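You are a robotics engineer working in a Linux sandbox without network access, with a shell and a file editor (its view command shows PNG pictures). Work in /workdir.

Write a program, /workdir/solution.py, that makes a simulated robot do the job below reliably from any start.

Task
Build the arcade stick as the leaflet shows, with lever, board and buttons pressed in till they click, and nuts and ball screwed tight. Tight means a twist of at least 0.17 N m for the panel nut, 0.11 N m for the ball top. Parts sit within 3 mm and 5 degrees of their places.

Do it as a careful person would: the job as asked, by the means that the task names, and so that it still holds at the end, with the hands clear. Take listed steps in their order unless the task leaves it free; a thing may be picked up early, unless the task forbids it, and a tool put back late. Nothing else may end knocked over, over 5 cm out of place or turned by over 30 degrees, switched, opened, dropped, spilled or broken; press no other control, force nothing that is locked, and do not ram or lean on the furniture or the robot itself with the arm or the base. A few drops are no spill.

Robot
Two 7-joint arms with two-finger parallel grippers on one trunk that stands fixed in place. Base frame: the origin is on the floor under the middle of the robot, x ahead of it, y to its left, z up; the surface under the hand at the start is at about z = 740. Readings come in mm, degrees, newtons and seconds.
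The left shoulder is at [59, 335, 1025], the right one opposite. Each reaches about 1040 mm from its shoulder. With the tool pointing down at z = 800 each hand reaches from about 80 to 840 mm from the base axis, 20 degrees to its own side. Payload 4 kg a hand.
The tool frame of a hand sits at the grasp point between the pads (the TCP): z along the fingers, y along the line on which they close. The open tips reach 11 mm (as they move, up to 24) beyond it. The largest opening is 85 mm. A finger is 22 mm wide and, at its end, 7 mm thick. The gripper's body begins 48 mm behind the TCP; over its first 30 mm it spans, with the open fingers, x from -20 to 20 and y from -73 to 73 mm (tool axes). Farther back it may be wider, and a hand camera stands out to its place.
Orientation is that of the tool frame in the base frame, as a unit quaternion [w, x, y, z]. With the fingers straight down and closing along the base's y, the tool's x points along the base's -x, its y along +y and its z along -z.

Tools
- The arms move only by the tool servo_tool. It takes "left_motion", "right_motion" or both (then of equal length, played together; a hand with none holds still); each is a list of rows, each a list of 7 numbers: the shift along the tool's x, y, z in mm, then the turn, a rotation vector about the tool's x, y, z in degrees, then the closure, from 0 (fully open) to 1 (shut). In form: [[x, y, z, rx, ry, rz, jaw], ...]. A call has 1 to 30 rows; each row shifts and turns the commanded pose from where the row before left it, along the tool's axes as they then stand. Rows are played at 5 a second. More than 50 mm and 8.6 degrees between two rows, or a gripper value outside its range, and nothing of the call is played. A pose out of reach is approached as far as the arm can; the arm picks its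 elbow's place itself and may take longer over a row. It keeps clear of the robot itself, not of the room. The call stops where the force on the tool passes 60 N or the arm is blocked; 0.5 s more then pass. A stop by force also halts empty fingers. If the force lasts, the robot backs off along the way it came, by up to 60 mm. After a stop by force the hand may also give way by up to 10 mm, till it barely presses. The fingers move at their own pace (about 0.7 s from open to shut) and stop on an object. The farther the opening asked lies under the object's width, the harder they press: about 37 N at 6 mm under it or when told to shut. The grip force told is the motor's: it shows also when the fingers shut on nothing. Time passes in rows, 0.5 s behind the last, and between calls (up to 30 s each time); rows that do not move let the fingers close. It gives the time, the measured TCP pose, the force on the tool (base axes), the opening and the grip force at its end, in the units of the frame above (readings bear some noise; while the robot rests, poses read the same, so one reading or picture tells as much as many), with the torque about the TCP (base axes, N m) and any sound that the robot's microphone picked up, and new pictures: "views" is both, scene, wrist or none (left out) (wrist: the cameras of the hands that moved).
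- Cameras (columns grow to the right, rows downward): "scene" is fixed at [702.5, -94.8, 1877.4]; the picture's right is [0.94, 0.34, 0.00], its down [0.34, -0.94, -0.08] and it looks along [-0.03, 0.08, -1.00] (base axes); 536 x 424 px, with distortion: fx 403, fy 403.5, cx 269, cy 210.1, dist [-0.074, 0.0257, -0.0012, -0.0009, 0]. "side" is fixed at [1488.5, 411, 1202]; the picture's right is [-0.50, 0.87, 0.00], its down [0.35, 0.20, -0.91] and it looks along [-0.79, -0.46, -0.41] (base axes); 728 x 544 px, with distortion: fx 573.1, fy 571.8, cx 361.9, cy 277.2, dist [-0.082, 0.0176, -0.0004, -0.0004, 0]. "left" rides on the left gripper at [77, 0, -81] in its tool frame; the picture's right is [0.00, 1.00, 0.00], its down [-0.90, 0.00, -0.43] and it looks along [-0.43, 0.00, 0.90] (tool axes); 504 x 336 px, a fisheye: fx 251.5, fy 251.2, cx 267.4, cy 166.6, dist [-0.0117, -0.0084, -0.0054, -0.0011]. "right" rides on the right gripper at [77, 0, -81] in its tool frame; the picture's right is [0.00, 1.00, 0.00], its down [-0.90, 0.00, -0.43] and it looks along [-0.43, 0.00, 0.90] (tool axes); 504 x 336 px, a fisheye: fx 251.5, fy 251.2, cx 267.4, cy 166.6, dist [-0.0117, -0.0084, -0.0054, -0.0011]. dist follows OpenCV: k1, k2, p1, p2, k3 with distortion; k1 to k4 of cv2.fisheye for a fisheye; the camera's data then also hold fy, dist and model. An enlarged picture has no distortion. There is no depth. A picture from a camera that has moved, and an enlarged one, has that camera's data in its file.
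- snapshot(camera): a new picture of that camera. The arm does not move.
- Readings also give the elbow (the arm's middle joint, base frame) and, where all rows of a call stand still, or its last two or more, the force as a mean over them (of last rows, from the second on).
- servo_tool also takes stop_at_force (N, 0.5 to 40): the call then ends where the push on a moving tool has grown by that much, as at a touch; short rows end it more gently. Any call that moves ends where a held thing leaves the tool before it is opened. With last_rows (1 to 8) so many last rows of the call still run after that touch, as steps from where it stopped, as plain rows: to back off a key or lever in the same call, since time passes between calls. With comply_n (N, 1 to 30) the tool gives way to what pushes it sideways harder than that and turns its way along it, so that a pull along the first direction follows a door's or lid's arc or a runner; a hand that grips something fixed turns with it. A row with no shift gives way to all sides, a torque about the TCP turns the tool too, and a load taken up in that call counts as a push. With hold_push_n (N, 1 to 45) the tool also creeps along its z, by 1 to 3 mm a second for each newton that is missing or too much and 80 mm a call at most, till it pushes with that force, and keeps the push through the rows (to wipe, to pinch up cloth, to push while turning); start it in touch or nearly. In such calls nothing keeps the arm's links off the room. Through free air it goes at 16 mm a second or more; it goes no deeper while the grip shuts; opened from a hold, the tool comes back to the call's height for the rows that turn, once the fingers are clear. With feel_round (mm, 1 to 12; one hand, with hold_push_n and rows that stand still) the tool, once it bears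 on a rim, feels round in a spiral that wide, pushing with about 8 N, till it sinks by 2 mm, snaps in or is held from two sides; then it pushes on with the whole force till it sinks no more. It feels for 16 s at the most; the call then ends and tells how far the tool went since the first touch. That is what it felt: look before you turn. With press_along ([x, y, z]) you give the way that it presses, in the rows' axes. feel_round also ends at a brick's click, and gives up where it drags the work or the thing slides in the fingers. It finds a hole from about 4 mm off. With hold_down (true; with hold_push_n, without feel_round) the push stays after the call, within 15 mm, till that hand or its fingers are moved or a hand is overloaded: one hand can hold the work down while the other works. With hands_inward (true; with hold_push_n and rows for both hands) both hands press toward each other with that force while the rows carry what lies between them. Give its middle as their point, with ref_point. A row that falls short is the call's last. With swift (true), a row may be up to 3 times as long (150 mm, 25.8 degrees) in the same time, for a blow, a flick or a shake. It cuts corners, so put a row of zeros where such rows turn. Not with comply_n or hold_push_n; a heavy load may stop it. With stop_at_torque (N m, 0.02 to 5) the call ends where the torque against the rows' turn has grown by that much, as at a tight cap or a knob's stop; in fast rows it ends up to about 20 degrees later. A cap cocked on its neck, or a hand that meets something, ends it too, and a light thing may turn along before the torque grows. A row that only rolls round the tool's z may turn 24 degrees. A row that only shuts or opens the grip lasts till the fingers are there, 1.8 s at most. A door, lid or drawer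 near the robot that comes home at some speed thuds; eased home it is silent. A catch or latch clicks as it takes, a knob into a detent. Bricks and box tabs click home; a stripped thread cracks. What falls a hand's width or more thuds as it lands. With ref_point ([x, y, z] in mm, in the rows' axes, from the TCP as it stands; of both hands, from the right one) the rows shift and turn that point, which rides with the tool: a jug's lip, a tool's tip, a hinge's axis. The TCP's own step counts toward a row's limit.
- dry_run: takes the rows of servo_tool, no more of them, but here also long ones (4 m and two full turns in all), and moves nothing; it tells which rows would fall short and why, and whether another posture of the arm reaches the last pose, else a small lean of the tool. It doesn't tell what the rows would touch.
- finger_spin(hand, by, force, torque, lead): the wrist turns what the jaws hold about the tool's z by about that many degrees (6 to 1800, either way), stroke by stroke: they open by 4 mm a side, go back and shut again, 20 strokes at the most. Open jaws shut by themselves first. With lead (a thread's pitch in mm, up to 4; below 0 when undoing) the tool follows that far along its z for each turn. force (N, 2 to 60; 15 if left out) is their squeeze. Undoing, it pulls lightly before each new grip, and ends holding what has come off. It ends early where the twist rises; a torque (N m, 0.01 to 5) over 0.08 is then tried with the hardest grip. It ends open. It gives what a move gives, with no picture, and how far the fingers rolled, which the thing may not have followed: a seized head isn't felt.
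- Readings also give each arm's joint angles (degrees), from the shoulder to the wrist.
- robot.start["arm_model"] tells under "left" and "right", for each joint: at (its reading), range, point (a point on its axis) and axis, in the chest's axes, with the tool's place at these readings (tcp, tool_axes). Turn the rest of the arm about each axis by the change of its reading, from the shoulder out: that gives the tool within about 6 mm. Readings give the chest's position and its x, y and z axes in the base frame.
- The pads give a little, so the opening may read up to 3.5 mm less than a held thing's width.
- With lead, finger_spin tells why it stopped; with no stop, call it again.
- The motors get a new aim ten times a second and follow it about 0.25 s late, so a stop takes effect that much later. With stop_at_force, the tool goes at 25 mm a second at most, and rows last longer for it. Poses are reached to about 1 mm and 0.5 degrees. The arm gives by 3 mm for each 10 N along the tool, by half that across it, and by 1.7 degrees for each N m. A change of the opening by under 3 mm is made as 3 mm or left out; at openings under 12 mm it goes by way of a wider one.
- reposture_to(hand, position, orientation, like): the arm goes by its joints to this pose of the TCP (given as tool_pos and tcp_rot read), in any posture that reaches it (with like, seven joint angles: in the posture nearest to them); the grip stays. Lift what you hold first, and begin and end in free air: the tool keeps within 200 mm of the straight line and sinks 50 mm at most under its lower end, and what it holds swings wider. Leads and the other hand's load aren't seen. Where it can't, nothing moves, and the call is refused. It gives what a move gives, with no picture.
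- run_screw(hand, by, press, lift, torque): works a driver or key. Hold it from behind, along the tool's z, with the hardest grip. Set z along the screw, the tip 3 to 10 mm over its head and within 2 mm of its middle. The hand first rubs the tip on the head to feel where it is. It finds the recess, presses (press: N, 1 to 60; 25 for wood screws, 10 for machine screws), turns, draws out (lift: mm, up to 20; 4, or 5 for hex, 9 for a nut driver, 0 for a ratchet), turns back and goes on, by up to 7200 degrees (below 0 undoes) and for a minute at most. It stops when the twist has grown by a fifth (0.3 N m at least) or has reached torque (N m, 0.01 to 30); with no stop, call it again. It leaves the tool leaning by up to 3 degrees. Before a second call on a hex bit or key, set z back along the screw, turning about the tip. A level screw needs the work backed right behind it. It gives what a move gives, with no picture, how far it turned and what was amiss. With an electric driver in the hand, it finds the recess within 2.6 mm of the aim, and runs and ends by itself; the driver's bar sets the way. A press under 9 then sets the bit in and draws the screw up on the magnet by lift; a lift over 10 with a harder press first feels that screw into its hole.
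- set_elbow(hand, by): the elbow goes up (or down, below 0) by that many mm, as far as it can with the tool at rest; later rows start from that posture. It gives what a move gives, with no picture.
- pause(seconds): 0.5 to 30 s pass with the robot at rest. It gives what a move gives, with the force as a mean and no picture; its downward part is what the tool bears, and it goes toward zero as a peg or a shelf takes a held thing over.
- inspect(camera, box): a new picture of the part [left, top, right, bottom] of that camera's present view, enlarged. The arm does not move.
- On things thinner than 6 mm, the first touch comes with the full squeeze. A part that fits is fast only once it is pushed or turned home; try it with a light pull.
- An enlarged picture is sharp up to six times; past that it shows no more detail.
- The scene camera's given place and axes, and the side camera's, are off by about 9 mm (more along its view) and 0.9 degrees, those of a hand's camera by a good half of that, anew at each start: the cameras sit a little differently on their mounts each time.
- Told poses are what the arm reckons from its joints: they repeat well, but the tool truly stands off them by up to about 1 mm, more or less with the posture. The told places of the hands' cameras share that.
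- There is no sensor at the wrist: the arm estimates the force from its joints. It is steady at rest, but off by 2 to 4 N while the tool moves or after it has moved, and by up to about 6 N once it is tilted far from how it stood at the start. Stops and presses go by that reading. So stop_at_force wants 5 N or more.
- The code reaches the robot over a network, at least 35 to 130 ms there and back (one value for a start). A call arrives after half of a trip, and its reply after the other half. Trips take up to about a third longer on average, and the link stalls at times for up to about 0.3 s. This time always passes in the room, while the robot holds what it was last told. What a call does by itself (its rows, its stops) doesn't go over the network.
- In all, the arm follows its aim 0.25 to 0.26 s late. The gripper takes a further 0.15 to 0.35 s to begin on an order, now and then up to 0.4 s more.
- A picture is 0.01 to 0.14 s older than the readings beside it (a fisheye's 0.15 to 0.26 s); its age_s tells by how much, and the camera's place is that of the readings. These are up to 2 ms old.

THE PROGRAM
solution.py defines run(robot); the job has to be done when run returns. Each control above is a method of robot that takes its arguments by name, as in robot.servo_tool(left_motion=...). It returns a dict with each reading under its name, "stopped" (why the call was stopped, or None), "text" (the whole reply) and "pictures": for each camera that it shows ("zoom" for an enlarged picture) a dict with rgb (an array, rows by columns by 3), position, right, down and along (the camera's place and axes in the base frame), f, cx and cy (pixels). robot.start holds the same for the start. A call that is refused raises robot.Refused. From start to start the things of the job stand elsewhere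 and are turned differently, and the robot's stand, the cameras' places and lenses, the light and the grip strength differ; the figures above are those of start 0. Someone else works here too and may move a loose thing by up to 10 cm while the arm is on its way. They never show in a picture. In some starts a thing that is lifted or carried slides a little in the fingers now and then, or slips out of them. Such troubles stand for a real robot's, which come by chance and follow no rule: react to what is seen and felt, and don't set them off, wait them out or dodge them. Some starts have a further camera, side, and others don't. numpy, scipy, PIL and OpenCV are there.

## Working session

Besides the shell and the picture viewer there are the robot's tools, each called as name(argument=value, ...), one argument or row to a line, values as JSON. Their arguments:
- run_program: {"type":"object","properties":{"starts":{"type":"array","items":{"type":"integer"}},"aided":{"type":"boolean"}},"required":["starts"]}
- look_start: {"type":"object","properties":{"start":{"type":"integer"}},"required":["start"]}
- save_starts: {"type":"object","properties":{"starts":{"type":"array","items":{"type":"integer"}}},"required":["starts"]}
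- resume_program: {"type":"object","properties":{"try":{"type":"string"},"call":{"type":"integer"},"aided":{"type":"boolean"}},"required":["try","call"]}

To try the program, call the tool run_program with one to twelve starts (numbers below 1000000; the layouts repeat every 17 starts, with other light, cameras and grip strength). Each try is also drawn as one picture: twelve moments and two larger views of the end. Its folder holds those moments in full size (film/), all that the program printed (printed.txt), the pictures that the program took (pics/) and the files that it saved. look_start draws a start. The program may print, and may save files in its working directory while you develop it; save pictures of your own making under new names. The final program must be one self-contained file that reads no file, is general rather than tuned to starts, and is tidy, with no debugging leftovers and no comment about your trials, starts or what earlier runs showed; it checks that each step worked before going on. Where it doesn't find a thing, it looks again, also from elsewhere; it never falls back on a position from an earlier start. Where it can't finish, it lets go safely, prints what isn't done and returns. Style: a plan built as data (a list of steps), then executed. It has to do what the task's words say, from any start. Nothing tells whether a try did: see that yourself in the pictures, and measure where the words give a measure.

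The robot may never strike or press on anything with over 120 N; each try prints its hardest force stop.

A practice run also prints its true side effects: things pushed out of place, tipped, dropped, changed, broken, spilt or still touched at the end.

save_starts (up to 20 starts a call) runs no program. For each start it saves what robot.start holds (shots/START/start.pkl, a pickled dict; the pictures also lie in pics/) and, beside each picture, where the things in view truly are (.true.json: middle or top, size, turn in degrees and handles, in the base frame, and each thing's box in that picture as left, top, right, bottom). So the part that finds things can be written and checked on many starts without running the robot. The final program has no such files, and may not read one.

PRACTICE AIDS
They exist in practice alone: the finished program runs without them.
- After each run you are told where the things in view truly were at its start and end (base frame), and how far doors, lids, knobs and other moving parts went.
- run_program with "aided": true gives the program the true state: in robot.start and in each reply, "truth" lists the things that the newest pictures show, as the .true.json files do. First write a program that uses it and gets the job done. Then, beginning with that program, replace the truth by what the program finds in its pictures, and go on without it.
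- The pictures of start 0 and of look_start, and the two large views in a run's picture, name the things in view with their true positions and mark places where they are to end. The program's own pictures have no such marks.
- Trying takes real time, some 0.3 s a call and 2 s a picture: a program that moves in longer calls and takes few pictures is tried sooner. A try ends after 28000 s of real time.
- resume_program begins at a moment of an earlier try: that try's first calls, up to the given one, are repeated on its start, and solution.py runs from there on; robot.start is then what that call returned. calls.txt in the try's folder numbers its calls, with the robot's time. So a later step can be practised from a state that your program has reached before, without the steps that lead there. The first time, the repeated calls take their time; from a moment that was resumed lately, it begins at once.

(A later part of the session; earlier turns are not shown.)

```bash
cd /workdir && cat src/j_build.py src/k_plan.py
```

```text
# ---------------------------------------------------------------- building

# entry: the height over its seat at which a part meets its place. home: the height down to which the fingers take it.
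Fit = collections.namedtuple("Fit", "part seat entry home")
TRIES = 6


class Builder(Carrier):
    """Carries out the steps of the plan."""

    # setting the case out

    def case_places(self, fits):
        """Yields places for the case from which all fits are within reach, the best first: (pose, what is in the way)."""
        case, now = self.case, self.case.pose
        others = [t for t in self.loose() if t is not case and t.pose is not None]
        moves = np.array(list(itertools.product(range(-260, 1, 20), range(-100, 301, 20), range(-105, 106, 15))), float)
        goals = np.array([shifted(turned(now, Z * turn, now[:3, 3]), (dx, dy, 0)) for dx, dy, turn in moves])
        cost = np.hypot(*moves[:, :2].T) / 50 + np.abs(moves[:, 2]) / 15 + 4 * moves.any(1)
        shoulders = np.array([hand.arm.shoulder[:2] for hand in self.hands])[:, None]
        for fit in fits:
            far = np.linalg.norm((goals @ fit.seat)[:, :2, 3] - shoulders, axis=2)
            part = next((t for t in others if t.name == fit.part and t.kind is not PANEL), None)
            if part:
                relay = np.linalg.norm(part.middle[:2] - shoulders, axis=2) > 700
                cost += (np.where(far < 690, np.maximum(far - 630, 0) / 30 + np.maximum(380 - far, 0) / 20, np.inf) + 2 * relay).min(0)
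        panel = self.panel
        takes = [way for hand in self.hands for grip in PANEL.grips for way in itertools.islice(
            hand.feasible(holds(panel, grip, [0]), self.bodies(*others), grip.opening), 2)]
        if takes:
            lifted = [flat(0, 0, RIM + 95, 0) @ inverse(panel.pose) @ way.poses[-1] for way in takes]
            spans = np.array([way.hand.arm.span(goals @ T) for way, T in zip(takes, lifted)])
            cost += np.where((spans > 330) & (spans < 700), np.maximum(spans - 640, 0) / 15, np.inf).min(0)
        corners = np.array([(x, y, 0) for x in (-130, 130) for y in (-85, 85)])
        options = []
        for i in np.argsort(cost)[:min(900, np.isfinite(cost).sum())]:
            if self.inset(apply(goals[i], corners)).min() > -10:
                path = [between(now, goals[i], s) for s in np.linspace(0, 1, 8)[1:]]
                swept = self.swept(path, others) if moves[i].any() else []
                if all(t.solid.radius < 70 for t in swept):
                    options.append((cost[i] + sum(2 if t.rest == "lying" else 5 for t in swept), i, swept))
        for _, i, swept in sorted(options, key=lambda option: option[0]):
            yield goals[i], swept

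    def swept(self, path, things):
        """The things that the case comes too near on a path."""
        backs, out = np.array([inverse(T) for T in [self.case.pose] + path]), []
        for thing in things:
            P = np.vstack([apply(T, solid.cloud[::3]) for solid, T in thing.bodies()])
            room = np.linalg.norm(np.maximum(np.abs(placed(backs, P)[..., :2]) - (130, 85), 0), axis=2).min(1)
            if room[1:].min() < min(15, room[0] - 1) or room[-1] < (35 if thing.solid.radius < 70 else 15):
                out.append(thing)
        return out

    def choose_place(self, fits):
        """The best place for the case that the arms can slide it to and work at: (way or None, what is in the way)."""
        now = self.case.pose
        for goal, swept in itertools.islice(self.case_places(fits), 60):
            stays = gap(goal, now) < (1, 1) and gap(goal, now)[1] < 1
            way = None if stays else self.plan_slide(self.case, goal, CASE_PINCHES, swept)
            self.case.pose = goal
            workable = (stays or way) and all(self.fitters(fit, swept) for fit in fits)
            self.case.pose = now
            if workable:
                return way, swept
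        raise Trouble("there is no place for the case within the arms' reach")

    def set_out(self, fits):
        """Slides the case to where the hands reach all of it from above."""
        for _ in range(3):
            way, swept = self.choose_place(fits)
            trace("case", way and (way.hand.name, way.note[:2, 3] - self.case.pose[:2, 3], gap(way.note, self.case.pose)[1]), [t.name for t in swept])
            if way is None:
                return
            path = [between(self.case.pose, way.note, s) for s in np.linspace(0, 1, 8)[1:]]
            reserved = [(Solid(boxes=[box(155, 110, 0, RIM)]), T) for T in path]
            for _ in range(3 * len(swept)):
                blocking = self.swept(path, [t for t in swept if t.pose is not None])
                if blocking:
                    self.stage(blocking[0], self.hands, reserved)
            way = self.plan_slide(self.case, way.note, CASE_PINCHES)
            if way and not self.swept(path, swept):
                self.slide(way, self.case)
                if all(self.fitters(fit) for fit in fits):
                    return
        raise Trouble("the case is not within the arms' reach")

    # fitting a part

    def part(self, fit):
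        """The loose part for a fit: the one in hand, or else the handiest."""
        things = [t for t in self.things if t.name == fit.part and t.seat is None and t.pose is not None]
        if not things:
            raise Trouble(f"the {fit.part} is nowhere to be seen")
        return min(things, key=lambda t: (t in self.loose(), t.rest != "upright", np.linalg.norm(t.middle - self.case.middle)))

    def seating(self, hand, fit, kind, grip, hold, but=()):
        """The best way for a hand to bring a part that is held so down into its place, or None."""
        seats = [(self.case.pose @ fit.seat @ flat(0, 0, fit.home, yaw), 0) for yaw in range(0, 360, kind.period or 30)]
        ways = landings(hold, seats, rise=max(60, fit.entry + 45 - fit.home))
        for way in ways if kind is not PANEL else []:
            way.poses.insert(0, way.poses[0] @ frame(p=-X * kind.solid.radius))
        return self.best_way([hand], ways, grip.opening, but, 180 * (kind in (NUT, BALL)))

    def fitters(self, fit, but=()):
        """The hands that could fit the part."""
        thing = next(t for t in self.things if t.name == fit.part)
        if thing.kind is PANEL:
            return [way.hand for way in [self.plan_take(thing, fit, self.hands, but)] if way]
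        grip = thing.kind.grips[0]
        hold = inverse(backed(tool_pose(grip.point, 0), tip(grip.width) - grip.bite))
        return [hand for hand in self.hands if self.seating(hand, fit, thing.kind, grip, hold, but)]

    def plan_take(self, thing, fit, hands, but=()):
        """The best way to take the thing so that it can be fitted straight away, or None."""
        options = []
        for hand, grip in itertools.product(hands, thing.kind.grips[:None if thing.kind is PANEL else 1]):
            ways = hand.feasible(holds(thing, grip, [0]), self.bodies(thing, *but), grip.opening)
            for way in itertools.islice(ways if thing.rest == "upright" else [], 3):
                down = self.seating(hand, fit, thing.kind, grip, inverse(way.poses[-1]) @ thing.pose, [thing, *but])
                if down:
                    options.append(Way(way.poses, way.cost + down.cost + 2 * hand.parked, grip, hand, way.posture))
                    break
        return cheapest(options)

    def fetch(self, fit):
        """Gets the part into a hand that can fit it. Gives that hand."""
        for _ in range(10):
            thing = self.part(fit)
            for hand in self.hands:
                if hand.load is thing:
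                    return hand
            hands = self.fitters(fit)
            if not hands:
                raise Trouble(f"no arm reaches the place of the {fit.part}")
            way = self.plan_take(thing, fit, hands)
            if way:
                self.take(way, thing)
            else:
                self.stage(thing, hands)
        raise Trouble(f"no arm gets a good hold of the {fit.part}")

    def height(self, hand, fit):
        """How far the load is above its seat, at the fingers."""
        point = hand.grip.point
        return apply(hand.pose @ hand.hold, point)[2] - apply(self.case.pose @ fit.seat, point)[2]

    def bring_over(self, fit):
        """Fetches the part and lines it up over its place. Gives the hand and its pose with the part seated."""
        hand = self.fetch(fit)
        thing = hand.load
        hand.sounds.clear()
        way = self.seating(hand, fit, thing.kind, hand.grip, hand.hold)
        if not way:
            raise Trouble(f"the {fit.part} can't be fitted as it is held")
        seat = inverse(self.case.pose) @ shifted(way.note, -Z * fit.home)
        self.go(way)
        if thing.kind is not PANEL:
            self.locate_seat(hand, fit.seat[:3, 3] + Z * min(fit.entry, 10))
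        taken = hand.hold
        if not self.check_load(hand) or gap(hand.hold, taken)[1] > 12:
            raise Trouble(f"the {fit.part} has shifted in the fingers")
        goal = self.case.pose @ seat @ inverse(hand.hold)
        hand.move(shifted(goal, Z * (fit.entry + 30)))
        hand.move(shifted(goal, Z * (fit.entry + 6)), 10)
        return hand, goal

    def insert(self, fit):
        """Fetches the part and feels it into its place. Gives the hand, which still holds it."""
        hand, goal = self.bring_over(fit)
        for _ in range(4):
            hand.move(shifted(hand.aim, -Z * (self.height(hand, fit) - fit.home + 1)), 3, 1, stop_at_force=7)
            trace("down", self.height(hand, fit), hand.pose[:2, 3] - goal[:2, 3])
            if self.height(hand, fit) > fit.home + 2:
                hand.play([], 10, hold_push_n=9, feel_round=4, press_along=(hand.aim[:3, :3].T @ -Z).tolist())
                trace("felt", self.height(hand, fit), hand.pose[:2, 3] - goal[:2, 3])
            if self.height(hand, fit) < fit.home + 2:
                return hand
        hand.move(shifted(goal, Z * (fit.entry + 30)))
        raise Trouble(f"the {fit.part} does not go into its place")

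    def leave(self, hand, fit, fault=None):
        """Lifts the hand off a part. A fault, or a catch that was heard to come loose, ends the work."""
        hand.move(shifted(hand.aim, Z * HOVER), 12)
        if hand.popped or fault:
            raise Defeat(f"the {fit.part} {fault}" if fault else "a catch has come loose")

    def built_in(self, thing, fit):
        thing.seat, thing.pose = fit.seat, None
        self.case.solid = merged([(self.case.solid, np.eye(4)), (thing.solid, fit.seat)])

    def lay(self, fit):
        """Puts the part in its place, and looks whether it sits there."""
        if fit.part == self.panel.name:
            self.measure_case()
        hand = self.insert(fit)
        thing, seat = hand.load, self.case.pose @ fit.seat
        hand.release(hand.grip.opening)
        self.leave(hand, fit)
        hand.open_to(85)
        for _ in range(2):
            shot = hand.look() if thing is self.panel else hand.look(apply(seat, thing.solid.middle), thing.solid.radius + 20)
            shot.blockers += self.case.bodies()
            T = refine([shot], thing.solid, seat, [2, 2, 2, 0, 0, 1])
            trace("built", thing.name, agreement(shot, thing.solid, T), T[:3, 3] - seat[:3, 3], hand.sounds, shot=shot, items=[(thing.solid, T)])
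            if agreement(shot, thing.solid, T) > CLEAR and gap(T, seat)[0] < 5:
                return self.built_in(thing, fit)
            hand.roll(-math.copysign(60, hand.joints[6]), self.bodies(thing))
        raise Trouble(f"the {fit.part} does not sit in its place")

    def measure_case(self):
        """Looks at the case from above; a hand that holds the panel can't."""
        ways = [Way([tool_pose(self.case.middle + Z * 120 - 30 * heading(yaw), yaw)]) for yaw in range(0, 360, 30)]
        way = self.best_way([hand for hand in self.hands if not hand.parked], ways, 85) or self.best_way(self.hands, ways, 85)
        if way:
            self.go(way)
            way.hand.open_to(85)
            self.locate(way.hand, self.case, 12)

    def click(self, fit, top, opening):
        """Puts the part in and presses on its top, with the fingers so far open, till it clicks."""
        hand = self.insert(fit)
        thing, above = hand.load, self.height(hand, fit)
        hand.release(hand.grip.opening)
        seated = backed(frame(hand.aim[:3, :3], apply(self.case.pose @ fit.seat, Z * top)), tip(opening))
        for _ in range(3):
            if not hand.clicked:
                hand.move(shifted(seated, Z * (above + 6)), 10)
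                hand.open_to(opening)
                hand.press(seated, above)
        self.leave(hand, fit, None if hand.clicked else "does not click")
        self.built_in(thing, fit)

    def screw(self, fit, tight):
        """Sets the part on its thread and turns it down till it takes well over the twist that counts as tight."""
        hand = self.insert(fit)
        thing, above = hand.load, self.height(hand, fit)
        seated, turns, twist = shifted(hand.pose, -Z * above), 0.0, 0.0
        thing.pose, hand.load = hand.pose @ hand.hold, None
        for _ in range(8):
            made, twist = hand.spin(1080, 2.5 * tight)
            turns += made
            if twist >= tight:
                break
            hand.open_to(hand.grip.opening)
            hand.move(frame(hand.aim[:3, :3], seated[:3, 3] + Z * max(0, above - turns * PITCH - 1)))
        hand.open_to(hand.grip.opening)
        self.leave(hand, fit, "does not screw tight" if twist < tight else "jams" if turns * PITCH < above - 3 else None)
        self.built_in(thing, fit)

    def crown(self, fit, tight):
        """Lets the ball down onto the shaft, runs it down its thread between barely touching fingers, and tightens it.

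        A firm grip on the turning ball would prise the lever out of its clips.
        """
        hand, seated = self.bring_over(fit)
        thing, width = hand.load, hand.grip.width
        if hand.move(shifted(seated, Z * fit.home), 2, 3, stop_at_force=7)["stopped"]:
            hand.move(shifted(seated, Z * (fit.entry + 30)))
            raise Trouble(f"the {fit.part} does not go into its place")
        hand.release(hand.grip.opening)
        centre, above = np.r_[apply(self.case.pose @ fit.seat, 0 * Z)[:2], seated[2, 3]], fit.home - 2.0

        def touch(short):
            hand.open_to(width + 4.5)
            hand.wind_back(short)
            hand.move(tool_pose(centre + Z * above, bearing(hand.aim[:3, 0])), 2, 1)
            hand.open_to(width - 1)

        hand.move(tool_pose(centre + Z * above, bearing(hand.aim[:3, 0])), 2)
        for strokes in (7, 3, 3, 3):
            for _ in range(strokes):
                touch(160)
                hand.twist(320)
                above = max(0.0, above - PITCH)
            touch(100)
            twist = hand.spin(60, 2.2 * tight, force=3)[1]
            if twist >= tight:
                break
        hand.open_to(hand.grip.opening)
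        self.leave(hand, fit, "does not screw tight" if twist < tight else None)
        self.built_in(thing, fit)

    # carrying on after trouble

    def attempt(self, step):
        """Carries out a step; after trouble, empties the hands, looks afresh and tries again."""
        for tries in range(TRIES):
            try:
                if tries:
                    self.clear_hands()
                if tries and self.table is not None:
                    self.take_stock()
                return step.action(self, *step.arguments)
            except (Trouble, self.robot.Refused) as trouble:
                print(f"{step.what}: {trouble}")
                trace("TROUBLE", step.what, trouble)
        raise Defeat(f"it went wrong {TRIES} times")

    def withdraw(self):
        """Lets go of anything still held and takes the hands away from the work."""
        for action in (self.clear_hands, *[functools.partial(self.park, hand) for hand in self.hands]):
            try:
                action()
            except (Trouble, self.robot.Refused) as trouble:
                print(f"withdraw the hands: {trouble}")


# ---------------------------------------------------------------- the plan

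Step = collections.namedtuple("Step", "what action arguments")


def fit_at(part, place, height, entry, home):
    return Fit(part, flat(*place, height, 0), entry, home)


# The leaflet's steps: how, which part goes where in the case, and the figures that the action needs.
FITTINGS = [
    (Builder.click, fit_at("lever", LEVER_AT, FLOOR, 8, 3.5), 32.5, 30),
    (Builder.click, fit_at("board", BOARD_AT, 13.5, 6, 2), 13, 18),
    (Builder.lay, fit_at("panel", (0, 0), RIM, 46, 0)),
    *[(Builder.screw, fit_at("nut", stud, DECK, 12, 6), 0.17) for stud in STUDS],
    *[(Builder.click, fit_at(colour + " button", hole, DECK - 27, 27, 13), 34, 0)
      for colour, holes in BUTTON_HOLES.items() for hole in holes],
    *[(Builder.click, fit_at("small button", hole, DECK - 27, 27, 13), 34, 0) for hole in SMALL_HOLES],
    (Builder.lay, fit_at("sleeve", LEVER_AT, 43.5, 53, 0)),
    (Builder.lay, fit_at("dust cover", LEVER_AT, DECK, 42, 0)),
    (Builder.crown, fit_at("ball", LEVER_AT, 103.2, 10.5, 6.6), 0.11),
]
PLAN = [
    Step("find the parts", Builder.get_bearings, []),
    Step("set the case out", Builder.set_out, [[fit for _, fit, *_ in FITTINGS]]),
    *[Step(f"fit the {fit.part}", action, [fit, *figures]) for action, fit, *figures in FITTINGS],
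    Step("put the leaflet back", Builder.restore_easel, []),
]


def run(robot):
    builder, left = Builder(robot), list(PLAN)
    try:
        while left:
            builder.attempt(left[0])
            left.pop(0)
            check(builder, f"s{len(PLAN) - len(left)}")
    except Defeat as defeat:
        print(f"Stopped at '{left[0].what}': {defeat}. Not done: {', '.join(step.what for step in left)}.")
    builder.withdraw()
```

```bash
cd /workdir && cat build.py devlib.py dev1.py f.sh; cat dry.py; tail -n 60 runs/045_start45/log.txt | ./f.sh 220
```

```text
"""build.py dev|final -> solution.py"""
import sys,glob,re
src=''.join(open(f).read() for f in sorted(glob.glob('/workdir/src/[a-x]_*.py')))
if sys.argv[1]=='final':
    out=''.join(l for l in src.splitlines(True) if not re.match(r'\s*(trace|check)\(',l))
    assert 'trace(' not in out and 'report_moves' not in out
else:
    lib,dev=open('/workdir/devlib.py').read(),open('/workdir/dev1.py').read()
    def grab(s,a,b): i=s.index(a);return s[i:s.index(b,i) if b else None]
    out=src+'\n\nimport os,pickle,sys,time,traceback\nnp.set_printoptions(suppress=True,precision=2,linewidth=200)\n'
    out+=grab(lib,'def draw(','def sharp(')+grab(dev,'class Spy:','KINDS=')+grab(dev,'class _P(','def load(')
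    out+=grab(dev,'SPY=[None]','def resume(')+grab(dev,'def check(','def named(')+grab(dev,'def report_moves(',None)
    out+='''
_run=run
def run(robot):
    spy=Spy(robot)
    try: _run(spy)
    except Exception:
        spy.note('## CRASH',traceback.format_exc());print(traceback.format_exc())
'''
open('/workdir/'+(sys.argv[2] if len(sys.argv)>2 else 'solution.py'),'w').write(out)
print(len(out.splitlines()),'lines')
import glob,json,pickle,os,sys,time
for f in sorted(glob.glob('/workdir/src/[a-x]_*.py')): exec(compile(open(f).read(),f,'exec'))
from mont import mont
np.set_printoptions(suppress=True,precision=2,linewidth=200)
def loadpic(f):
    f=f[:-4] if f.endswith('.png') else f
    d=json.load(open(f+'.json'));d['rgb']=cv2.imread(f+'.png')[...,::-1];return d
def draw(shot,items,k=2,crop=None,gain=1):
    im=np.clip(255*(shot.rgb/255)**(1/gain),0,255).astype(np.uint8)[...,::-1]
    x0=y0=0
    if crop is not None:
        P,half=crop;c=shot.project(np.array(P,float));h=half*shot.scale(np.array(P,float));x0,y0=c-h;k=k/(2*h)
        im=cv2.warpAffine(im,np.array([[k,0,-x0*k],[0,k,-y0*k]]),(int(2*h*k+.5),)*2,flags=cv2.INTER_CUBIC)
    else: im=cv2.warpAffine(im,np.array([[k,0,0],[0,k,0]],float),(int(im.shape[1]*k),int(im.shape[0]*k)),flags=cv2.INTER_CUBIC)
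    for solid,T in items:
        _,uv,_,_=outline(shot,solid,T)
        for p in (uv-(x0,y0))*k:
            if abs(p).max()<5000: cv2.circle(im,tuple((p*16).round().astype(int).tolist()),12,(255,0,255),-1,cv2.LINE_AA,4)
    return im
def sharp(shot,solid,T,step=.5):
    _,uv,n,_=outline(shot,solid,T,step)
    ok=shot.shows(uv);uv,n=uv[ok],n[ok]
    a=shot.colours(uv+n*.8,shot.smooth);b=shot.colours(uv-n*.8,shot.smooth)
    g=np.linalg.norm(a-b,axis=1)/(1+.011*(a+b).mean(1))
    return (g/(g+5)).mean()
def fitdims(make,p,views,free,steps=(.8,.4,.2,.1),fixed=(),step=.5,shared=False):
    p=np.array(p,float)
    for h in steps:
        for rep in range(2):
            S=make(p)
            if shared:
                T=refine([s for s,_ in views],S,views[0][1],free)[0];views=[(s,T) for s,_ in views]
            else: views=[(s,refine([s],S,T,free)[0]) for s,T in views]
            for i in range(len(p)):
                if i in fixed: continue
                c=[]
                for k in (0,-2,-1,1,2):
                    q=p.copy();q[i]+=k*h;S=make(q);c.append((sum(sharp(s,S,T,step) for s,T in views),-abs(k),q[i]))
                p[i]=max(c)[2]
    print('dims',p,[T[:3,3] for _,T in views]);return p,views
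exec(open('/workdir/devlib.py').read().replace("from mont import mont",""))
class Spy:
    """logs each call"""
    def __init__(s,robot,echo=False):
        s.r=robot;s.start=robot.start;s.Refused=robot.Refused;s.f=open('log.txt','w');s.n=0;s.p=0;s.truth=robot.start.get('truth');s.cpu=time.process_time()
    def note(s,*a): print(*a,file=s.f,flush=True)
    def __getattr__(s,name):
        def f(**k):
            s.n+=1;cpu=time.process_time()-s.cpu
            h=k.get('hand') or ('left' if 'left_motion' in k else 'right' if 'right_motion' in k else None)
            a={q:(f'{len(v)}r{np.sum(v,0)[:6].round(1).tolist()}j{v[-1][6]:.2f}'.replace(' ','') if q.endswith('_motion') else np.round(v,1).tolist() if isinstance(v,(list,float)) else v) for q,v in k.items() if q not in('hand','orientation','like')};like=np.round(k.get('like',[])).tolist()
            a=' '.join(f'{q.replace("_motion","")}={v}' for q,v in a.items())
            try: r=getattr(s.r,name)(**k)
            except s.Refused as e: s.note(s.n,name,h,a,'REFUSED',e,like);s.n-=1;raise
            s.cpu=time.process_time();s.p+=len(r.get('pictures') or {})
            if r.get('truth'): s.truth=r['truth']
            o=f"{s.n} t{r.get('t')} {name} {a}"+(f' cpu{cpu:.1f}' if cpu>.5 else '')
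            if h:
                extra=[l for l in r['text'].split('\n') if not l.startswith(('t:','left_','right_','chest','left joints','right joints','truth'))]
                o+=f" -> {h[0]} {r[h+'_tool_pos']} F{r[h+'_ft_force']} M{r[h+'_torque']} w{r[h+'_width']} g{r[h+'_grip_force']}".replace(', ',',')
                if 'like' in k: o+=f" q{np.round(r[h+'_joint angles']).astype(int).tolist()} dq{np.abs(np.array(r[h+'_joint angles'])-k['like']).max():.1f}".replace(', ',',')
                o+=f" {('STOP '+r['stopped']) if r['stopped'] else ''} {extra or ''}"
                ks=[q for q in r if q not in('stopped','text','t','pictures','truth') and not q.startswith(('left_','right_','chest','left j','right j'))]
                if ks: o+=f" keys{ {q:r[q] for q in ks} }"
            else: o+=f' pic{s.p}'
            s.note(o);return r
        return f
KINDS={'arcade stick case':CASE,'top panel':PANEL,'shaft sleeve':SLEEVE,'dust cover':COVER,'lever unit':LEVER,'encoder board':BOARD,'arcade button':BUTTON,'small button':SMALL}
def truth_things(s):
    th={}
    for f in glob.glob(f'/workdir/shots/{s%17}/pics/*.true.json'):
        for t in json.load(open(f))['things']: th[t['name'],tuple(t['centre'])]=t
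    out=[]
    for t in th.values():
        k=KINDS[t['name']];x,y,_=t['centre']
        if t['tilt']>45: T=flat(x,y,740,t['yaw']+LYING_YAW.get(t['name'],0))@k.rests['lying']
        else: T=flat(x,y,740,t['yaw'])@k.rests['upright']
        out.append(Thing(t['name'],k,None,T))
    e=pickle.load(open('/workdir/tmp/easels.pkl','rb'))[s%17]
    out.append(Thing('easel',LEAFLET,None,flat(e[0],e[1],740,e[2])@LEAFLET.rests['upright']))
    return out
LYING_YAW={'lever unit':180}
def start_no(): return int(re.findall(r'start(\d+)',os.getcwd())[-1])
import re,copyreg
class _P(pickle.Pickler):
    def persistent_id(s,o):
        if isinstance(o,Spy): return 'robot'
        if isinstance(o,(Kind,Solid)):
            for k,v in globals().items():
                if v is o: return k
                if isinstance(v,Kind) and v.solid is o: return k+'.solid'
        if isinstance(o,type) and globals().get(o.__name__) is o and o.__module__ not in sys.modules.keys()-{'__main__','builtins',globals().get('__name__')}: return o.__name__
def save(o,f):
    with open(f,'wb') as h: _P(h).dump(o)
def load(f,robot=None):
    class U(pickle.Unpickler):
        def persistent_load(s,k): return robot if k=='robot' else eval(k,globals())
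    return U(open(f,'rb')).load()
def report(b,s):
    tt=truth_things(s);o=''
    for t in b.things:
        c=[u for u in tt if u.kind is t.kind]
        if t.pose is None: o+=f' [{t.name} MISSING]'
        elif c:
            u=min(c,key=lambda u:np.linalg.norm(u.middle-t.middle));o+=f' {t.name[:3]}{np.linalg.norm(u.middle-t.middle):.0f}'
            if t.kind.period or t.rest=='lying': o+=f'/{wrap(gap(u.pose,t.pose)[1],t.kind.period if t.rest=="upright" else 360):.0f}'
    return o
SPY=[None];NPIC=[0]
_init=Spy.__init__
def _i(s,r,**k): _init(s,r,**k);SPY[0]=s
Spy.__init__=_i
def trace(*a,shot=None,items=()):
    msg=' '.join(f'{x:.2f}' if isinstance(x,float) else str(x).replace('  ',' ') for x in a)
    if shot is not None and SPY[0]:
        NPIC[0]+=1;n=f'v{NPIC[0]:03d}';msg+=' '+n
        save((shot,items),n+'.pkl') if KEEP else None
        cv2.imwrite(n+'.jpg',draw(shot,items,504/shot.size[0] if not shot.fisheye else 1.5,gain=1.4))
    (SPY[0].note if SPY[0] else print)('##',msg)
KEEP=True
def _gs(s):
    d=dict(s.__dict__);d['rgb']=s.rgb.astype(np.uint8);d['fields']={};del d['smooth'],d['tone'];return d
def _ss(s,d):
    s.__dict__.update(d);s.rgb=np.float32(s.rgb);s.smooth=cv2.GaussianBlur(s.rgb,(0,0),.7);s.tone=cv2.transform(np.log(s.smooth+30),TONES)
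Shot.__getstate__=_gs;Shot.__setstate__=_ss
def resume(robot,f,cls):
    robot=Spy(robot);b=load(f,robot);b.__class__=cls;robot.n=getattr(b,'calls',0)
    b.hands[0].readings.update({k:v for k,v in robot.start.items() if k!='pictures'})
    for h in b.hands:
        if not hasattr(h,'aim'): h.aim=h.pose
    return b
def check(b,name):
    b.calls=b.robot.n;trace('checkpoint',name,b.calls)
    try: save(b,name+'.pkl')
    except Exception as e: trace('no checkpoint',e)
def named(b,n): return [t for t in b.things if t.name==n and t.seat is None][0]
def why(h,ways,bodies,opening):
    for w in ways:
        G=np.array(w.poses);sp=hand_spheres(opening);c=placed(G,sp);r=sp[:,3]
        low=(c[...,2]-r).min()-740;room=clearance(bodies,c,r).min()
        if h.arm.span(G).max()>760: continue
        i,Q=h.arm.postures(G[-1:])
        ar=h.arm_room(h.arm.chain(Q)[1],bodies) if len(Q) else None
        print(h.name,'z',G[-1][:3,2],'span',h.arm.span(G).round(),f'low {low:.1f}',(c[-1,:,2]-r).argmin(),f'room {room:.1f}',ar,h.arm.slack(Q) if len(Q) else '')
def fake_bench(s,cls):
    class R: start=pickle.load(open(f'/workdir/shots/{s%17}/start.pkl','rb'))
    b=cls(R);tt=truth_things(s)
    for t in b.things:
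        c=[u for u in tt if u.kind is t.kind]
        if c: t.pose=c[0].pose;tt.remove(c[0])
    rng=np.random.default_rng(s);sh=Shot(R.start['pictures']['scene'])
    for t in b.things:
        while t.pose is None:
            p=np.array([rng.uniform(250,600),rng.uniform(-200,250),740])
            if clearance(b.bodies(),(p+Z*10)[None,None],20.)[0]>=38: t.pose=flat(*p,0)@t.kind.rests['upright']
    b.measure_table(sh)
    return b
def plot(b,label='',extra=(),k=.42):
    im=np.full((int(1000*k),int(1130*k),3),255,np.uint8)
    def px(P): P=np.atleast_2d(P);return np.c_[(P[:,0]-20)*k,(480-P[:,1])*k].round().astype(np.int32)
    for h in b.hands: cv2.circle(im,tuple(px(h.arm.shoulder)[0].tolist()),int(700*k),(200,200,200),1);cv2.circle(im,tuple(px(h.arm.shoulder)[0].tolist()),4,(0,0,0),-1)
    col={'red':(0,0,255),'yellow':(0,200,220),'green':(0,150,0),'blue':(255,0,0),'white':(200,0,200),'black':(0,0,0),'brass':(0,120,200),'grey':(90,90,90)}
    for t in [t for t in b.things if t.pose is not None]:
        for s,T in t.bodies():
            P=np.vstack([s.lines(2.)[0],s.drawn(2.)[0],s.cloud])
            for p in px(apply(T,P)): cv2.circle(im,tuple(p.tolist()),0,col[t.colour],-1)
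        if t.kind is CASE: cv2.circle(im,tuple(px(apply(t.pose,(*LEVER_AT,0)))[0].tolist()),6,(200,0,200),1)
    for P,c in extra:
        for p in px(P): cv2.circle(im,tuple(p.tolist()),1,c,-1)
    cv2.putText(im,str(label),(3,16),0,.55,(0,0,0),1);return im
def show(r): trace([l for l in r['text'].split('\n') if not l.startswith(('left_','right_','chest','t:','left j','right j'))])
def rebuild(b,fits):
    b.case.solid=merged([(CASE.solid,np.eye(4))]+[(k.solid,T) for k,T in fits])
def upgrade(b):
    for t in b.things:
        if not hasattr(t,'visited'): t.visited=[]
    return b
def tr(b,label):
    o={}
    for c in ('scene','right'):
        r=b.robot.snapshot(camera=c);o.update({t['name'][:5]:t['foot_top_z'] for t in r['truth'] if t['name'] in('lever unit','shaft sleeve') or 'ball' in t['name']})
    h=b.hands[1];trace(label,h.pose[:3,3],h.force,h.sounds,o)
def report_moves(b):
    old=getattr(b,'_old',None);b._old=[(t.name,t.middle,t.rest) for t in b.loose() if t.pose is not None]
    if old is None: return ''
    out=''
    for n,m,r in b._old:
        d=min([np.linalg.norm(m-q) for k,q,_ in old if k==n] or [999])
        if d>12: out+=f' {n}>{d:.0f}@{m.round().astype(int).tolist()}{r[0]}'
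    return out
#!/bin/bash
sed -E "s/ keys\{.*//; s/servo_tool /S /; s/reposture_to position=/R /; s/stop_at_force/saf/; s/(left|right)=//; s/\.0([],])/\1/g; s/ dq[0-9.]+//; s/\(left hand\)|\(right hand\)//; s/STOP stopped (in row [0-9]+)?[^[]*the force on the tool changed.*/STOPF \1/" | cut -c1-${1:-190}
"""offline logic test: perception and contact are stubbed, kinematics are real"""
exec(open('/workdir/dev1.py').read())
import traceback
LOG=[]
def trace(*a,**k):
    if a[0] in('stage','case','TROUBLE','WARN'): LOG.append(' '.join(f'{x:.0f}' if isinstance(x,float) else str(np.round(x,1)) if isinstance(x,np.ndarray) else str(x) for x in a))
def check(b,n): pass
class Refused(Exception): pass
def fake_call(h,control,**k):
    R=h.readings;n=h.name;out={'stopped':None};b=h.bench;b.calls+=1
    def put(T,q):
        x,y,z,w=Rotation.from_matrix(T[:3,:3]).as_quat();R[n+'_tcp_rot']=[w,x,y,z];R[n+'_tool_pos']=T[:3,3].copy();R[n+'_joint angles']=q
    if control=='reposture_to':
        w,x,y,z=k['orientation'];T=frame(Rotation.from_quat([x,y,z,w]).as_matrix(),k['position']);Q,ok=h.arm.solve(T,k['like'])
        if not ok[0] or h.arm.slack(Q[0])<0: trace('WARN','reposture refused',b.now);raise Refused('no')
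        put(T,Q[0])
    elif control=='servo_tool':
        T,q=h.pose,h.joints;warn=set()
        for r in k[n+'_motion']:
            if np.linalg.norm(r[:3])>50 or np.linalg.norm(r[3:5])>8.6 or abs(r[5])>(24 if np.linalg.norm(r[3:5])<1e-3 else 8.6): warn.add('row too long')
            if np.abs(r[:6]).max()<1e-9: continue
            T=T@frame(rot(r[3:6]),r[:3]);Q,ok=h.arm.solve(T,q);q=Q[0]
            if not ok[0]: warn.add('reach')
            if h.arm.slack(q)<0: warn.add(f'limit{np.minimum(q-h.arm.low,h.arm.high-q).argmin()+1}')
        if h.arm_room(h.arm.chain(q)[1],b.bodies())[0]<-3: warn.add('arm hits')
        if warn: trace('WARN',b.now,n,warn,traceback.extract_stack()[-4].name)
        put(T,q);R[n+'_width']=max(85*(1-r[6]),b.obstacle if r[6]>.99 else 0)
    elif control=='finger_spin': out.update({'stopped':'the twist rose to the torque asked for','fingers rolled':2160.})
    return out
Hand.call=fake_call
def fp(h,seated,above): h.move(seated);h.move(shifted(seated,Z*10));h.sounds.append('snap')
Hand.press=fp
class NoShot: blockers=[]
Hand.look=lambda h,*a:NoShot()
refine=lambda s,so,T,*a,**k:T
agreement=lambda *a:1.
class Dry(Builder):
    obstacle=0;calls=0;now=''
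    def locate(s,h,t,*a): return t.pose
    def locate_seat(s,*a): pass
    def check_load(s,h): return True
    def take_stock(s): pass
    def take(s,way,t): s.obstacle=way.note.width;return super().take(way,t)
    def slide(s,way,t): s.obstacle=4;trace('stage','slide',t.name,way.hand.name);return super().slide(way,t)
def jiggle(b,seed):
    rng=np.random.default_rng(seed)
    for t in b.things[1:]:
        for _ in range(20):
            big=t.solid.radius>70
            T=shifted(turned(t.pose,Z*rng.uniform(-1,1)*(10 if big else 180),t.middle),np.r_[rng.uniform(-1,1,2)*(15 if big else 25),0])
            P=apply(T,t.solid.cloud[::2])
            if clearance(b.bodies(t),P[None],0.)[0]>20: t.pose=T;break
def one(s):
    LOG.clear();t0=time.process_time();b=fake_bench(s,Dry);b.robot.Refused=Refused
    if s>=17: jiggle(b,s)
    for h in b.hands: h.bench=b
    im=plot(b,s);res='ok'
    for h in b.hands: h.move(shifted(h.aim,Z*max(0,1070-h.pose[2,3])));b.park(h)
    try:
        for st in PLAN[1:]:
            b.now=st.what;b.attempt(st)
            if st is PLAN[1]: im=np.hstack([im,plot(b,'set')])
    except Defeat as e: res=f'FAILED at {b.now}'
    except Exception: res=f'CRASH at {b.now} '+traceback.format_exc()[-700:]
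    cv2.imwrite(f'tmp/dry{s}.png',np.hstack([im,plot(b,'end')]))
    open(f'tmp/dry{s}.txt','w').write('\n'.join(LOG)+'\n')
    st=[l.split()[1]+(':'+l.split()[2] if l.split()[1]=='slide' else '') for l in LOG if l.startswith('stage')]
    return f"{s} {res} cpu{time.process_time()-t0:.0f} calls{b.calls} {' '.join(st)}"+''.join('\n    '+l[:150] for l in dict.fromkeys(l for l in LOG if l.startswith(('WARN','TROUBLE'))))
if __name__=='__main__':
    import multiprocessing as mp,io,contextlib
    TRIES=2
    def q(s):
        with contextlib.redirect_stdout(io.StringIO()): return one(s)
    with mp.get_context('fork').Pool(2) as p:
        for r in p.imap_unordered(q,eval(sys.argv[1])): print(r,flush=True)
842 t1764.8 S 1r[0,0,0,0,0,0]j1.00 -> l [611.9,352.8,924.9] F[0.3,0.2,-0.1] M[-0.07,-0.13,0] w34.7 g44.0  
843 tNone snapshot camera=left pic150
## locate case 0.87 [0.74 0.61 1.35] 0.07 v092
844 t1771.0 S 1r[0,0,0,0,0,0]j1.00 cpu5.2 -> l [611.9,352.8,924.8] F[0.4,0.4,-0.1] M[-0.09,-0.11,0] w34.7 g43.5  
845 tNone inspect camera=left box=[194, 68, 348, 223] pic151
## seat 0.84 [-0.37 -0.48 0. ] [648.63 264.3 ] -92.84 v093
846 t1772.5 S 1r[0,0,0,0,0,0]j1.00 cpu0.6 -> l [611.9,352.8,924.8] F[0.3,0.3,0.1] M[-0.08,-0.11,-0.01] w34.7 g44.0  
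847 tNone inspect camera=left box=[209, 156, 339, 286] pic152
## load ball [0.9 0.9] 2.37 [ 0.49 -0.01 0. ] [-0. 0. -0.] v094
848 t1773.7 S 2r[17.2,-0.3,26.1,0,0,-0.1]j1.00 -> l [627.7,347.9,899.1] F[-0.4,0.9,0] M[-0.24,-0.21,0.04] w34.7 g43.6  
849 t1774.9 S 3r[-0.1,-0.1,24,0,0,0]j1.00 -> l [628.1,347.9,874.9] F[-0.3,2,-0.2] M[-0.33,0.02,0.03] w34.7 g44.0  
850 t1777.1 S 8r[-0,-0,9.9,0,0,0]j1.00 saf=7 -> l [628.4,347.8,868] F[-1.6,2.5,5.5] M[-0.27,-0.15,0.07] w34.7 g44.5  
851 t1778.7 S 1r[0,0,0,0,0,0]j0.42 -> l [628.1,347.5,867.6] F[0,1.6,0.1] M[-0.28,0,0.05] w48.7 g0.1  
852 t1779.7 S 2r[0.8,0,2,0.2,-0.2,-0]j0.42 -> l [628.6,347.3,862.3] F[1.3,3,-0.6] M[-0.59,0.2,0.12] w48.7 g0.0  
853 t1781.0 S 1r[0,0,0,0,0,0]j0.54 -> l [628.8,346.9,863.1] F[0.5,2,-0.8] M[-0.51,-0.02,0.07] w40.0 g0.1  
854 t1784.4 S 8r[0,0,0,0,0,-179.9]j0.54 -> l [629.1,347,862.3] F[-0.1,1.7,0.1] M[-0.4,-0.06,-0.06] w40.0 g0.1  
855 t1785.4 S 2r[0,0,0,-0,0,-0]j0.54 -> l [629,347.3,862.4] F[0,1.1,-0.1] M[-0.31,-0.09,-0.07] w40.0 g0.0  
856 t1786.6 S 1r[0,0,0,0,0,0]j0.60 -> l [628.7,346.2,862.7] F[-1.9,-1,0.7] M[-0.33,-0.12,0.08] w34.7 g2.5  
857 t1791.8 S 14r[0,0,0,-0,0,320]j0.60 -> l [629.3,347.3,863.3] F[-0.1,-0.2,2.1] M[-0.19,0.04,0.08] w34.4 g2.5  
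858 t1793.0 S 1r[0,0,0,0,0,0]j0.54 -> l [628.8,347.1,862.8] F[0.2,1.8,-0.7] M[-0.43,-0.05,0.05] w39.2 g0.1  
859 t1797.6 S 13r[0,0,0,0,-0,-282.2]j0.54 -> l [629,346.6,863.3] F[-0.2,0.7,-0.5] M[-0.12,-0.1,0.07] w39.2 g0.0  
860 t1798.6 S 2r[0,0,1,-0,0,-0]j0.54 -> l [628.7,346.8,861.6] F[0.2,0.9,-0.5] M[-0.11,0.06,0.09] w39.2 g0.1  
861 t1799.9 S 1r[0,0,0,0,0,0]j0.60 -> l [628.2,346.4,861.7] F[-1.3,-1.1,-0.2] M[-0.17,0.11,0.13] w34.4 g1.5  
862 t1805.1 S 14r[0,0,0,-0,0,320]j0.60 -> l [629.4,346.4,862.9] F[0,-1.3,0.4] M[-0.47,-0.13,0.05] w34.7 g1.9  
863 t1806.3 S 1r[0,0,0,0,0,0]j0.54 -> l [628.7,347.7,861.6] F[0.4,1.6,1.1] M[-0.23,0.08,0.11] w39.5 g0.1  
864 t1811.5 S 14r[0,0,0,0,-0,-314.8]j0.54 -> l [628.8,346.5,861.3] F[0.8,1.3,0.1] M[-0.17,0.02,0.08] w39.5 g0.0  
865 t1812.6 S 2r[0,0,1,0,0,-0]j0.54 -> l [628.9,347.2,860.1] F[0.7,1.2,1.2] M[-0.25,0.07,0.2] w39.5 g0.2  
866 t1813.6 S 1r[0,0,0,0,0,0]j0.60 -> l [627.6,346.7,860.2] F[-1.3,0.9,1.5] M[-0.35,0.23,0.04] w33.9 g1.9  
867 t1818.7 S 14r[0,0,0,-0,0,320]j0.60 -> l [628.8,346.4,861.7] F[0.4,-3.5,1.3] M[-0.09,0.17,0.1] w33.9 g2.1  
868 t1819.9 S 1r[0,0,0,0,0,0]j0.54 -> l [629.1,347.3,860.8] F[0.5,0.1,0.9] M[-0.12,0.12,0.03] w40.0 g0.1  
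869 t1825.0 S 14r[0,0,0,0,-0,-319.6]j0.54 -> l [629.4,346.7,860.8] F[0,2.2,-1.1] M[-0.34,0.09,0.19] w40.0 g0.0  
870 t1826.1 S 2r[0,0,1,0,0,-0]j0.54 -> l [629.3,347.1,859.5] F[-0.3,2,-0.1] M[-0.37,-0.03,0.22] w40.0 g0.0  
871 t1827.1 S 1r[0,0,0,0,0,0]j0.60 -> l [627.8,346.5,859.7] F[-1.8,0.8,0.5] M[-0.4,0.19,0.14] w34.4 g1.8  
872 t1832.2 S 14r[0,0,0,-0,0,320]j0.60 -> l [628.9,346.2,861.1] F[0.4,-3,0.2] M[-0.38,-0.08,0.11] w34.4 g1.6  
873 t1833.4 S 1r[0,0,0,0,0,0]j0.54 -> l [629,347.3,859.7] F[0,1.2,0.7] M[-0.37,0.06,0.1] w39.5 g0.1  
874 t1838.5 S 14r[0,0,0,0,-0,-320.1]j0.54 -> l [628.6,347.4,860.3] F[1.9,1.1,-0.3] M[-0.25,0.21,-0.06] w39.5 g0.1  
875 t1839.6 S 2r[0,0,1,0,0,-0]j0.54 -> l [628.5,347.3,858.5] F[1,1.2,-0.2] M[-0.3,0.07,0.08] w39.5 g0.0  
876 t1840.6 S 1r[0,0,0,0,0,0]j0.60 -> l [628,346.9,858.6] F[0.4,0.4,0.5] M[-0.27,0.38,0.08] w34.7 g1.4  
877 t1845.8 S 14r[0,0,0,-0,0,320]j0.60 -> l [629,346.6,860] F[-0.7,-0.8,1.7] M[-0.41,0.04,0.04] w34.7 g1.7  
878 t1847.0 S 1r[0,0,0,0,0,0]j0.54 -> l [628.9,347.3,858.4] F[-0.7,1.9,1.4] M[-0.46,-0.13,0.02] w40.0 g0.0  
879 t1852.2 S 14r[0,0,0,0,-0,-320.9]j0.54 -> l [628.8,347.6,859.2] F[1.2,-0.2,0.9] M[-0.13,0.22,0.12] w40.0 g0.0  
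880 t1853.3 S 2r[0,0,0.6,0,0,-0]j0.54 -> l [628.8,347.6,858.1] F[0.7,-0.3,1.7] M[-0.11,0.17,0.19] w40.0 g0.0  
881 t1854.3 S 1r[0,0,0,0,0,0]j0.60 -> l [627.3,347.1,858] F[-0.7,0.1,1.6] M[-0.27,0.33,0.05] w34.4 g2.2  
882 t1859.5 S 14r[0,0,0,-0,0,320]j0.60 -> l [629.6,346.1,859.5] F[1.3,-3.5,1.3] M[-0.28,0.1,0.05] w34.4 g2.3  
883 t1860.5 S 1r[0,0,0,0,0,0]j0.54 -> l [629.2,347.3,858.4] F[0.7,-0.3,1.1] M[-0.13,0.03,0.01] w39.2 g0.1  
884 t1865.7 S 14r[0,0,0,0,-0,-320.7]j0.54 -> l [629.2,346.4,858.9] F[-0.6,0.9,0.5] M[-0.27,-0.03,-0.03] w39.2 g0.0  
885 t1866.7 S 2r[0,0,0,0,0,-0]j0.54 -> l [629,346.9,858.4] F[-0.3,0.3,0.9] M[-0.17,0,0.02] w39.2 g0.1  
886 t1867.9 S 1r[0,0,0,0,0,0]j0.60 -> l [628.3,346.6,858.7] F[-2,-0.1,1.8] M[-0.27,0.15,0.08] w34.7 g1.8  
887 t1873.2 S 14r[0,0,0,-0,0,320]j0.60 -> l [628.9,347.7,858.5] F[-0.6,0.7,1] M[-0.2,-0.15,0.16] w34.7 g1.1  ['heard: pop']
888 t1874.5 S 1r[0,0,0,0,0,0]j0.54 -> l [628.9,347.5,858.5] F[-0.8,1.1,-0.1] M[-0.17,-0.13,0.16] w39.5 g0.1  
889 t1878.7 S 12r[0,0,0,-0,-0,-259.8]j0.54 -> l [629.6,346.8,858.8] F[0.5,-0.5,-0.1] M[-0.07,0.02,0.04] w39.5 g0.0  
890 t1879.7 S 2r[0,0,0,0,0,-0]j0.54 -> l [629.1,347.1,858.3] F[0.9,0.2,-0.6] M[-0.11,0.11,0.14] w39.5 g0.2  
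891 t1881.0 S 1r[0,0,0,0,0,0]j0.60 -> l [629,347.1,858.3] F[0.6,0.3,-0.5] M[-0.11,0.1,0.12] w34.7 g0.4  
892 t1892.9 finger_spin by=60 lead=1.0 torque=0.2 force=3 -> l [628.6,347.2,858.3] F[-0.1,2.3,-0.9] M[-0.35,-0.13,0.07] w49.3 g0.1 STOP the twist at the wrist rose to the torque asked for ['fingers rolled: 2.0', 'strokes
## spun 2.00 the twist at the wrist rose to the torque asked for ['pop']
893 t1893.7 S 1r[0,0,0,0,0,0]j0.42 -> l [628.6,347.2,858.3] F[-0.2,2.5,-0.9] M[-0.37,-0.11,0.06] w49.3 g0.1  
894 t1895.5 S 6r[-0.1,0.4,-70,0,0,0]j0.42 -> l [628.6,347.3,928.6] F[0.9,1.5,-0.8] M[-0.3,0.11,0.02] w49.3 g0.0  
895 t1896.3 S 1r[-0,0,-1.4,0,0,0]j0.42 -> l [628.6,347.4,929.4] F[0.4,1,-0.1] M[-0.23,0.07,0.03] w49.3 g0.1  
896 t1899.0 R [475.2, 546, 1012.7] -> l [474.5,546,1013.5] F[1.1,0.2,-0.5] M[-0.05,0.04,0.15] w49.3 g0.2 q[-16,28,28,79,-20,83,-14]  
897 t1901.6 R [270, 630, 1110] -> l [269.7,630.2,1110.2] F[1.1,0.1,-2.5] M[0,0.14,0.14] w49.3 g0.0 q[-56,7,-1,87,0,86,0]  
```

```bash
cd /workdir; ls runs | tr '\n' ' '; ls tmp/*.py | tr '\n' ' '
```

```text
ctx3: src/h_bench.py (calibration, locate, check_load), src/i_carry.py (holds, stage, slide). ./lg RUN PATTERN = compact log. dev1: trace(), check(b,name), resume(robot,pkl,cls), fake_bench(s,cls), plot(b)
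Arm follows COMMANDED pose within ~0.4 mm (stiction noise), corrections from measured pose overshoot -> track commanded pose.
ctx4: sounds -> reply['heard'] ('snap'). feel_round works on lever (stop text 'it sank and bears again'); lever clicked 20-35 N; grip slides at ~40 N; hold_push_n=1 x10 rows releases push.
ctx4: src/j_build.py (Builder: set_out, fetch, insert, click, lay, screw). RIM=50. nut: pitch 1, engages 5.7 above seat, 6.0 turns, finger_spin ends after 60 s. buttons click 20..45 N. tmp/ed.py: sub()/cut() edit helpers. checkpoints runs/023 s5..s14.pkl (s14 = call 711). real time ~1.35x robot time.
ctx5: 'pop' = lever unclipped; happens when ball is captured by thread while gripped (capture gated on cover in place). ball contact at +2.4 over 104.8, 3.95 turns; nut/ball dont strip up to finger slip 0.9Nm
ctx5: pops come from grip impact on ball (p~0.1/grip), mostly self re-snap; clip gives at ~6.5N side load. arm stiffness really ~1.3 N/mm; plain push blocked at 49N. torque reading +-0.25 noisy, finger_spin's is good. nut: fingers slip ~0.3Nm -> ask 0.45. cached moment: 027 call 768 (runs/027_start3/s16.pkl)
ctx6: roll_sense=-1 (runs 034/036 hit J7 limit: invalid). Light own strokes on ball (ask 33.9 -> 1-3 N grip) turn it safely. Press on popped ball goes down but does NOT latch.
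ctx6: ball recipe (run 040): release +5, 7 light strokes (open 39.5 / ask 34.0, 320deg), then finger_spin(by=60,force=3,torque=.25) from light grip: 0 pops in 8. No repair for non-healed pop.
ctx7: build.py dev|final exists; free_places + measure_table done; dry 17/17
002_start11 003_start11 004_start16 005_start16 006_start11 007_start11 008_start13 009_start13 010_start3 011_start17 011_start18 011_start19 011_start20 011_start21 011_start22 012_start25 012_start27 012_start3 013_start3 014_start3 015_start3 016_start3 017_start3 018_start3 019_start3 020_start3 021_start3 022_start3 023_start3 024_start3 025_start3 026_start3 027_start3 028_start3 029_start3 030_start3 031_start3 032_start3 033_start3 034_start3 035_start3 036_start3 037_start3 038_start3 039_start3 040_start3 041_start34 041_start35 041_start41 041_start45 042_start34 043_start34 044_start34 045_start34 045_start35 045_start41 045_start45 tmp/cal.py tmp/cal2.py tmp/cal3.py tmp/d1.py tmp/d2.py tmp/dims.py tmp/dims2.py tmp/dims3.py tmp/dims4.py tmp/e1.py tmp/e2.py tmp/e3.py tmp/e4.py tmp/e5.py tmp/e6.py tmp/e7.py tmp/ed.py tmp/edges.py tmp/edges2.py tmp/iktest.py tmp/leaf.py tmp/leaf2.py tmp/leaf3.py tmp/panel.py tmp/reach.py tmp/rf.py tmp/rf2.py tmp/sv.py tmp/t1.py tmp/t2.py tmp/t_cal.py tmp/t_dbg.py tmp/t_survey.py 
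```

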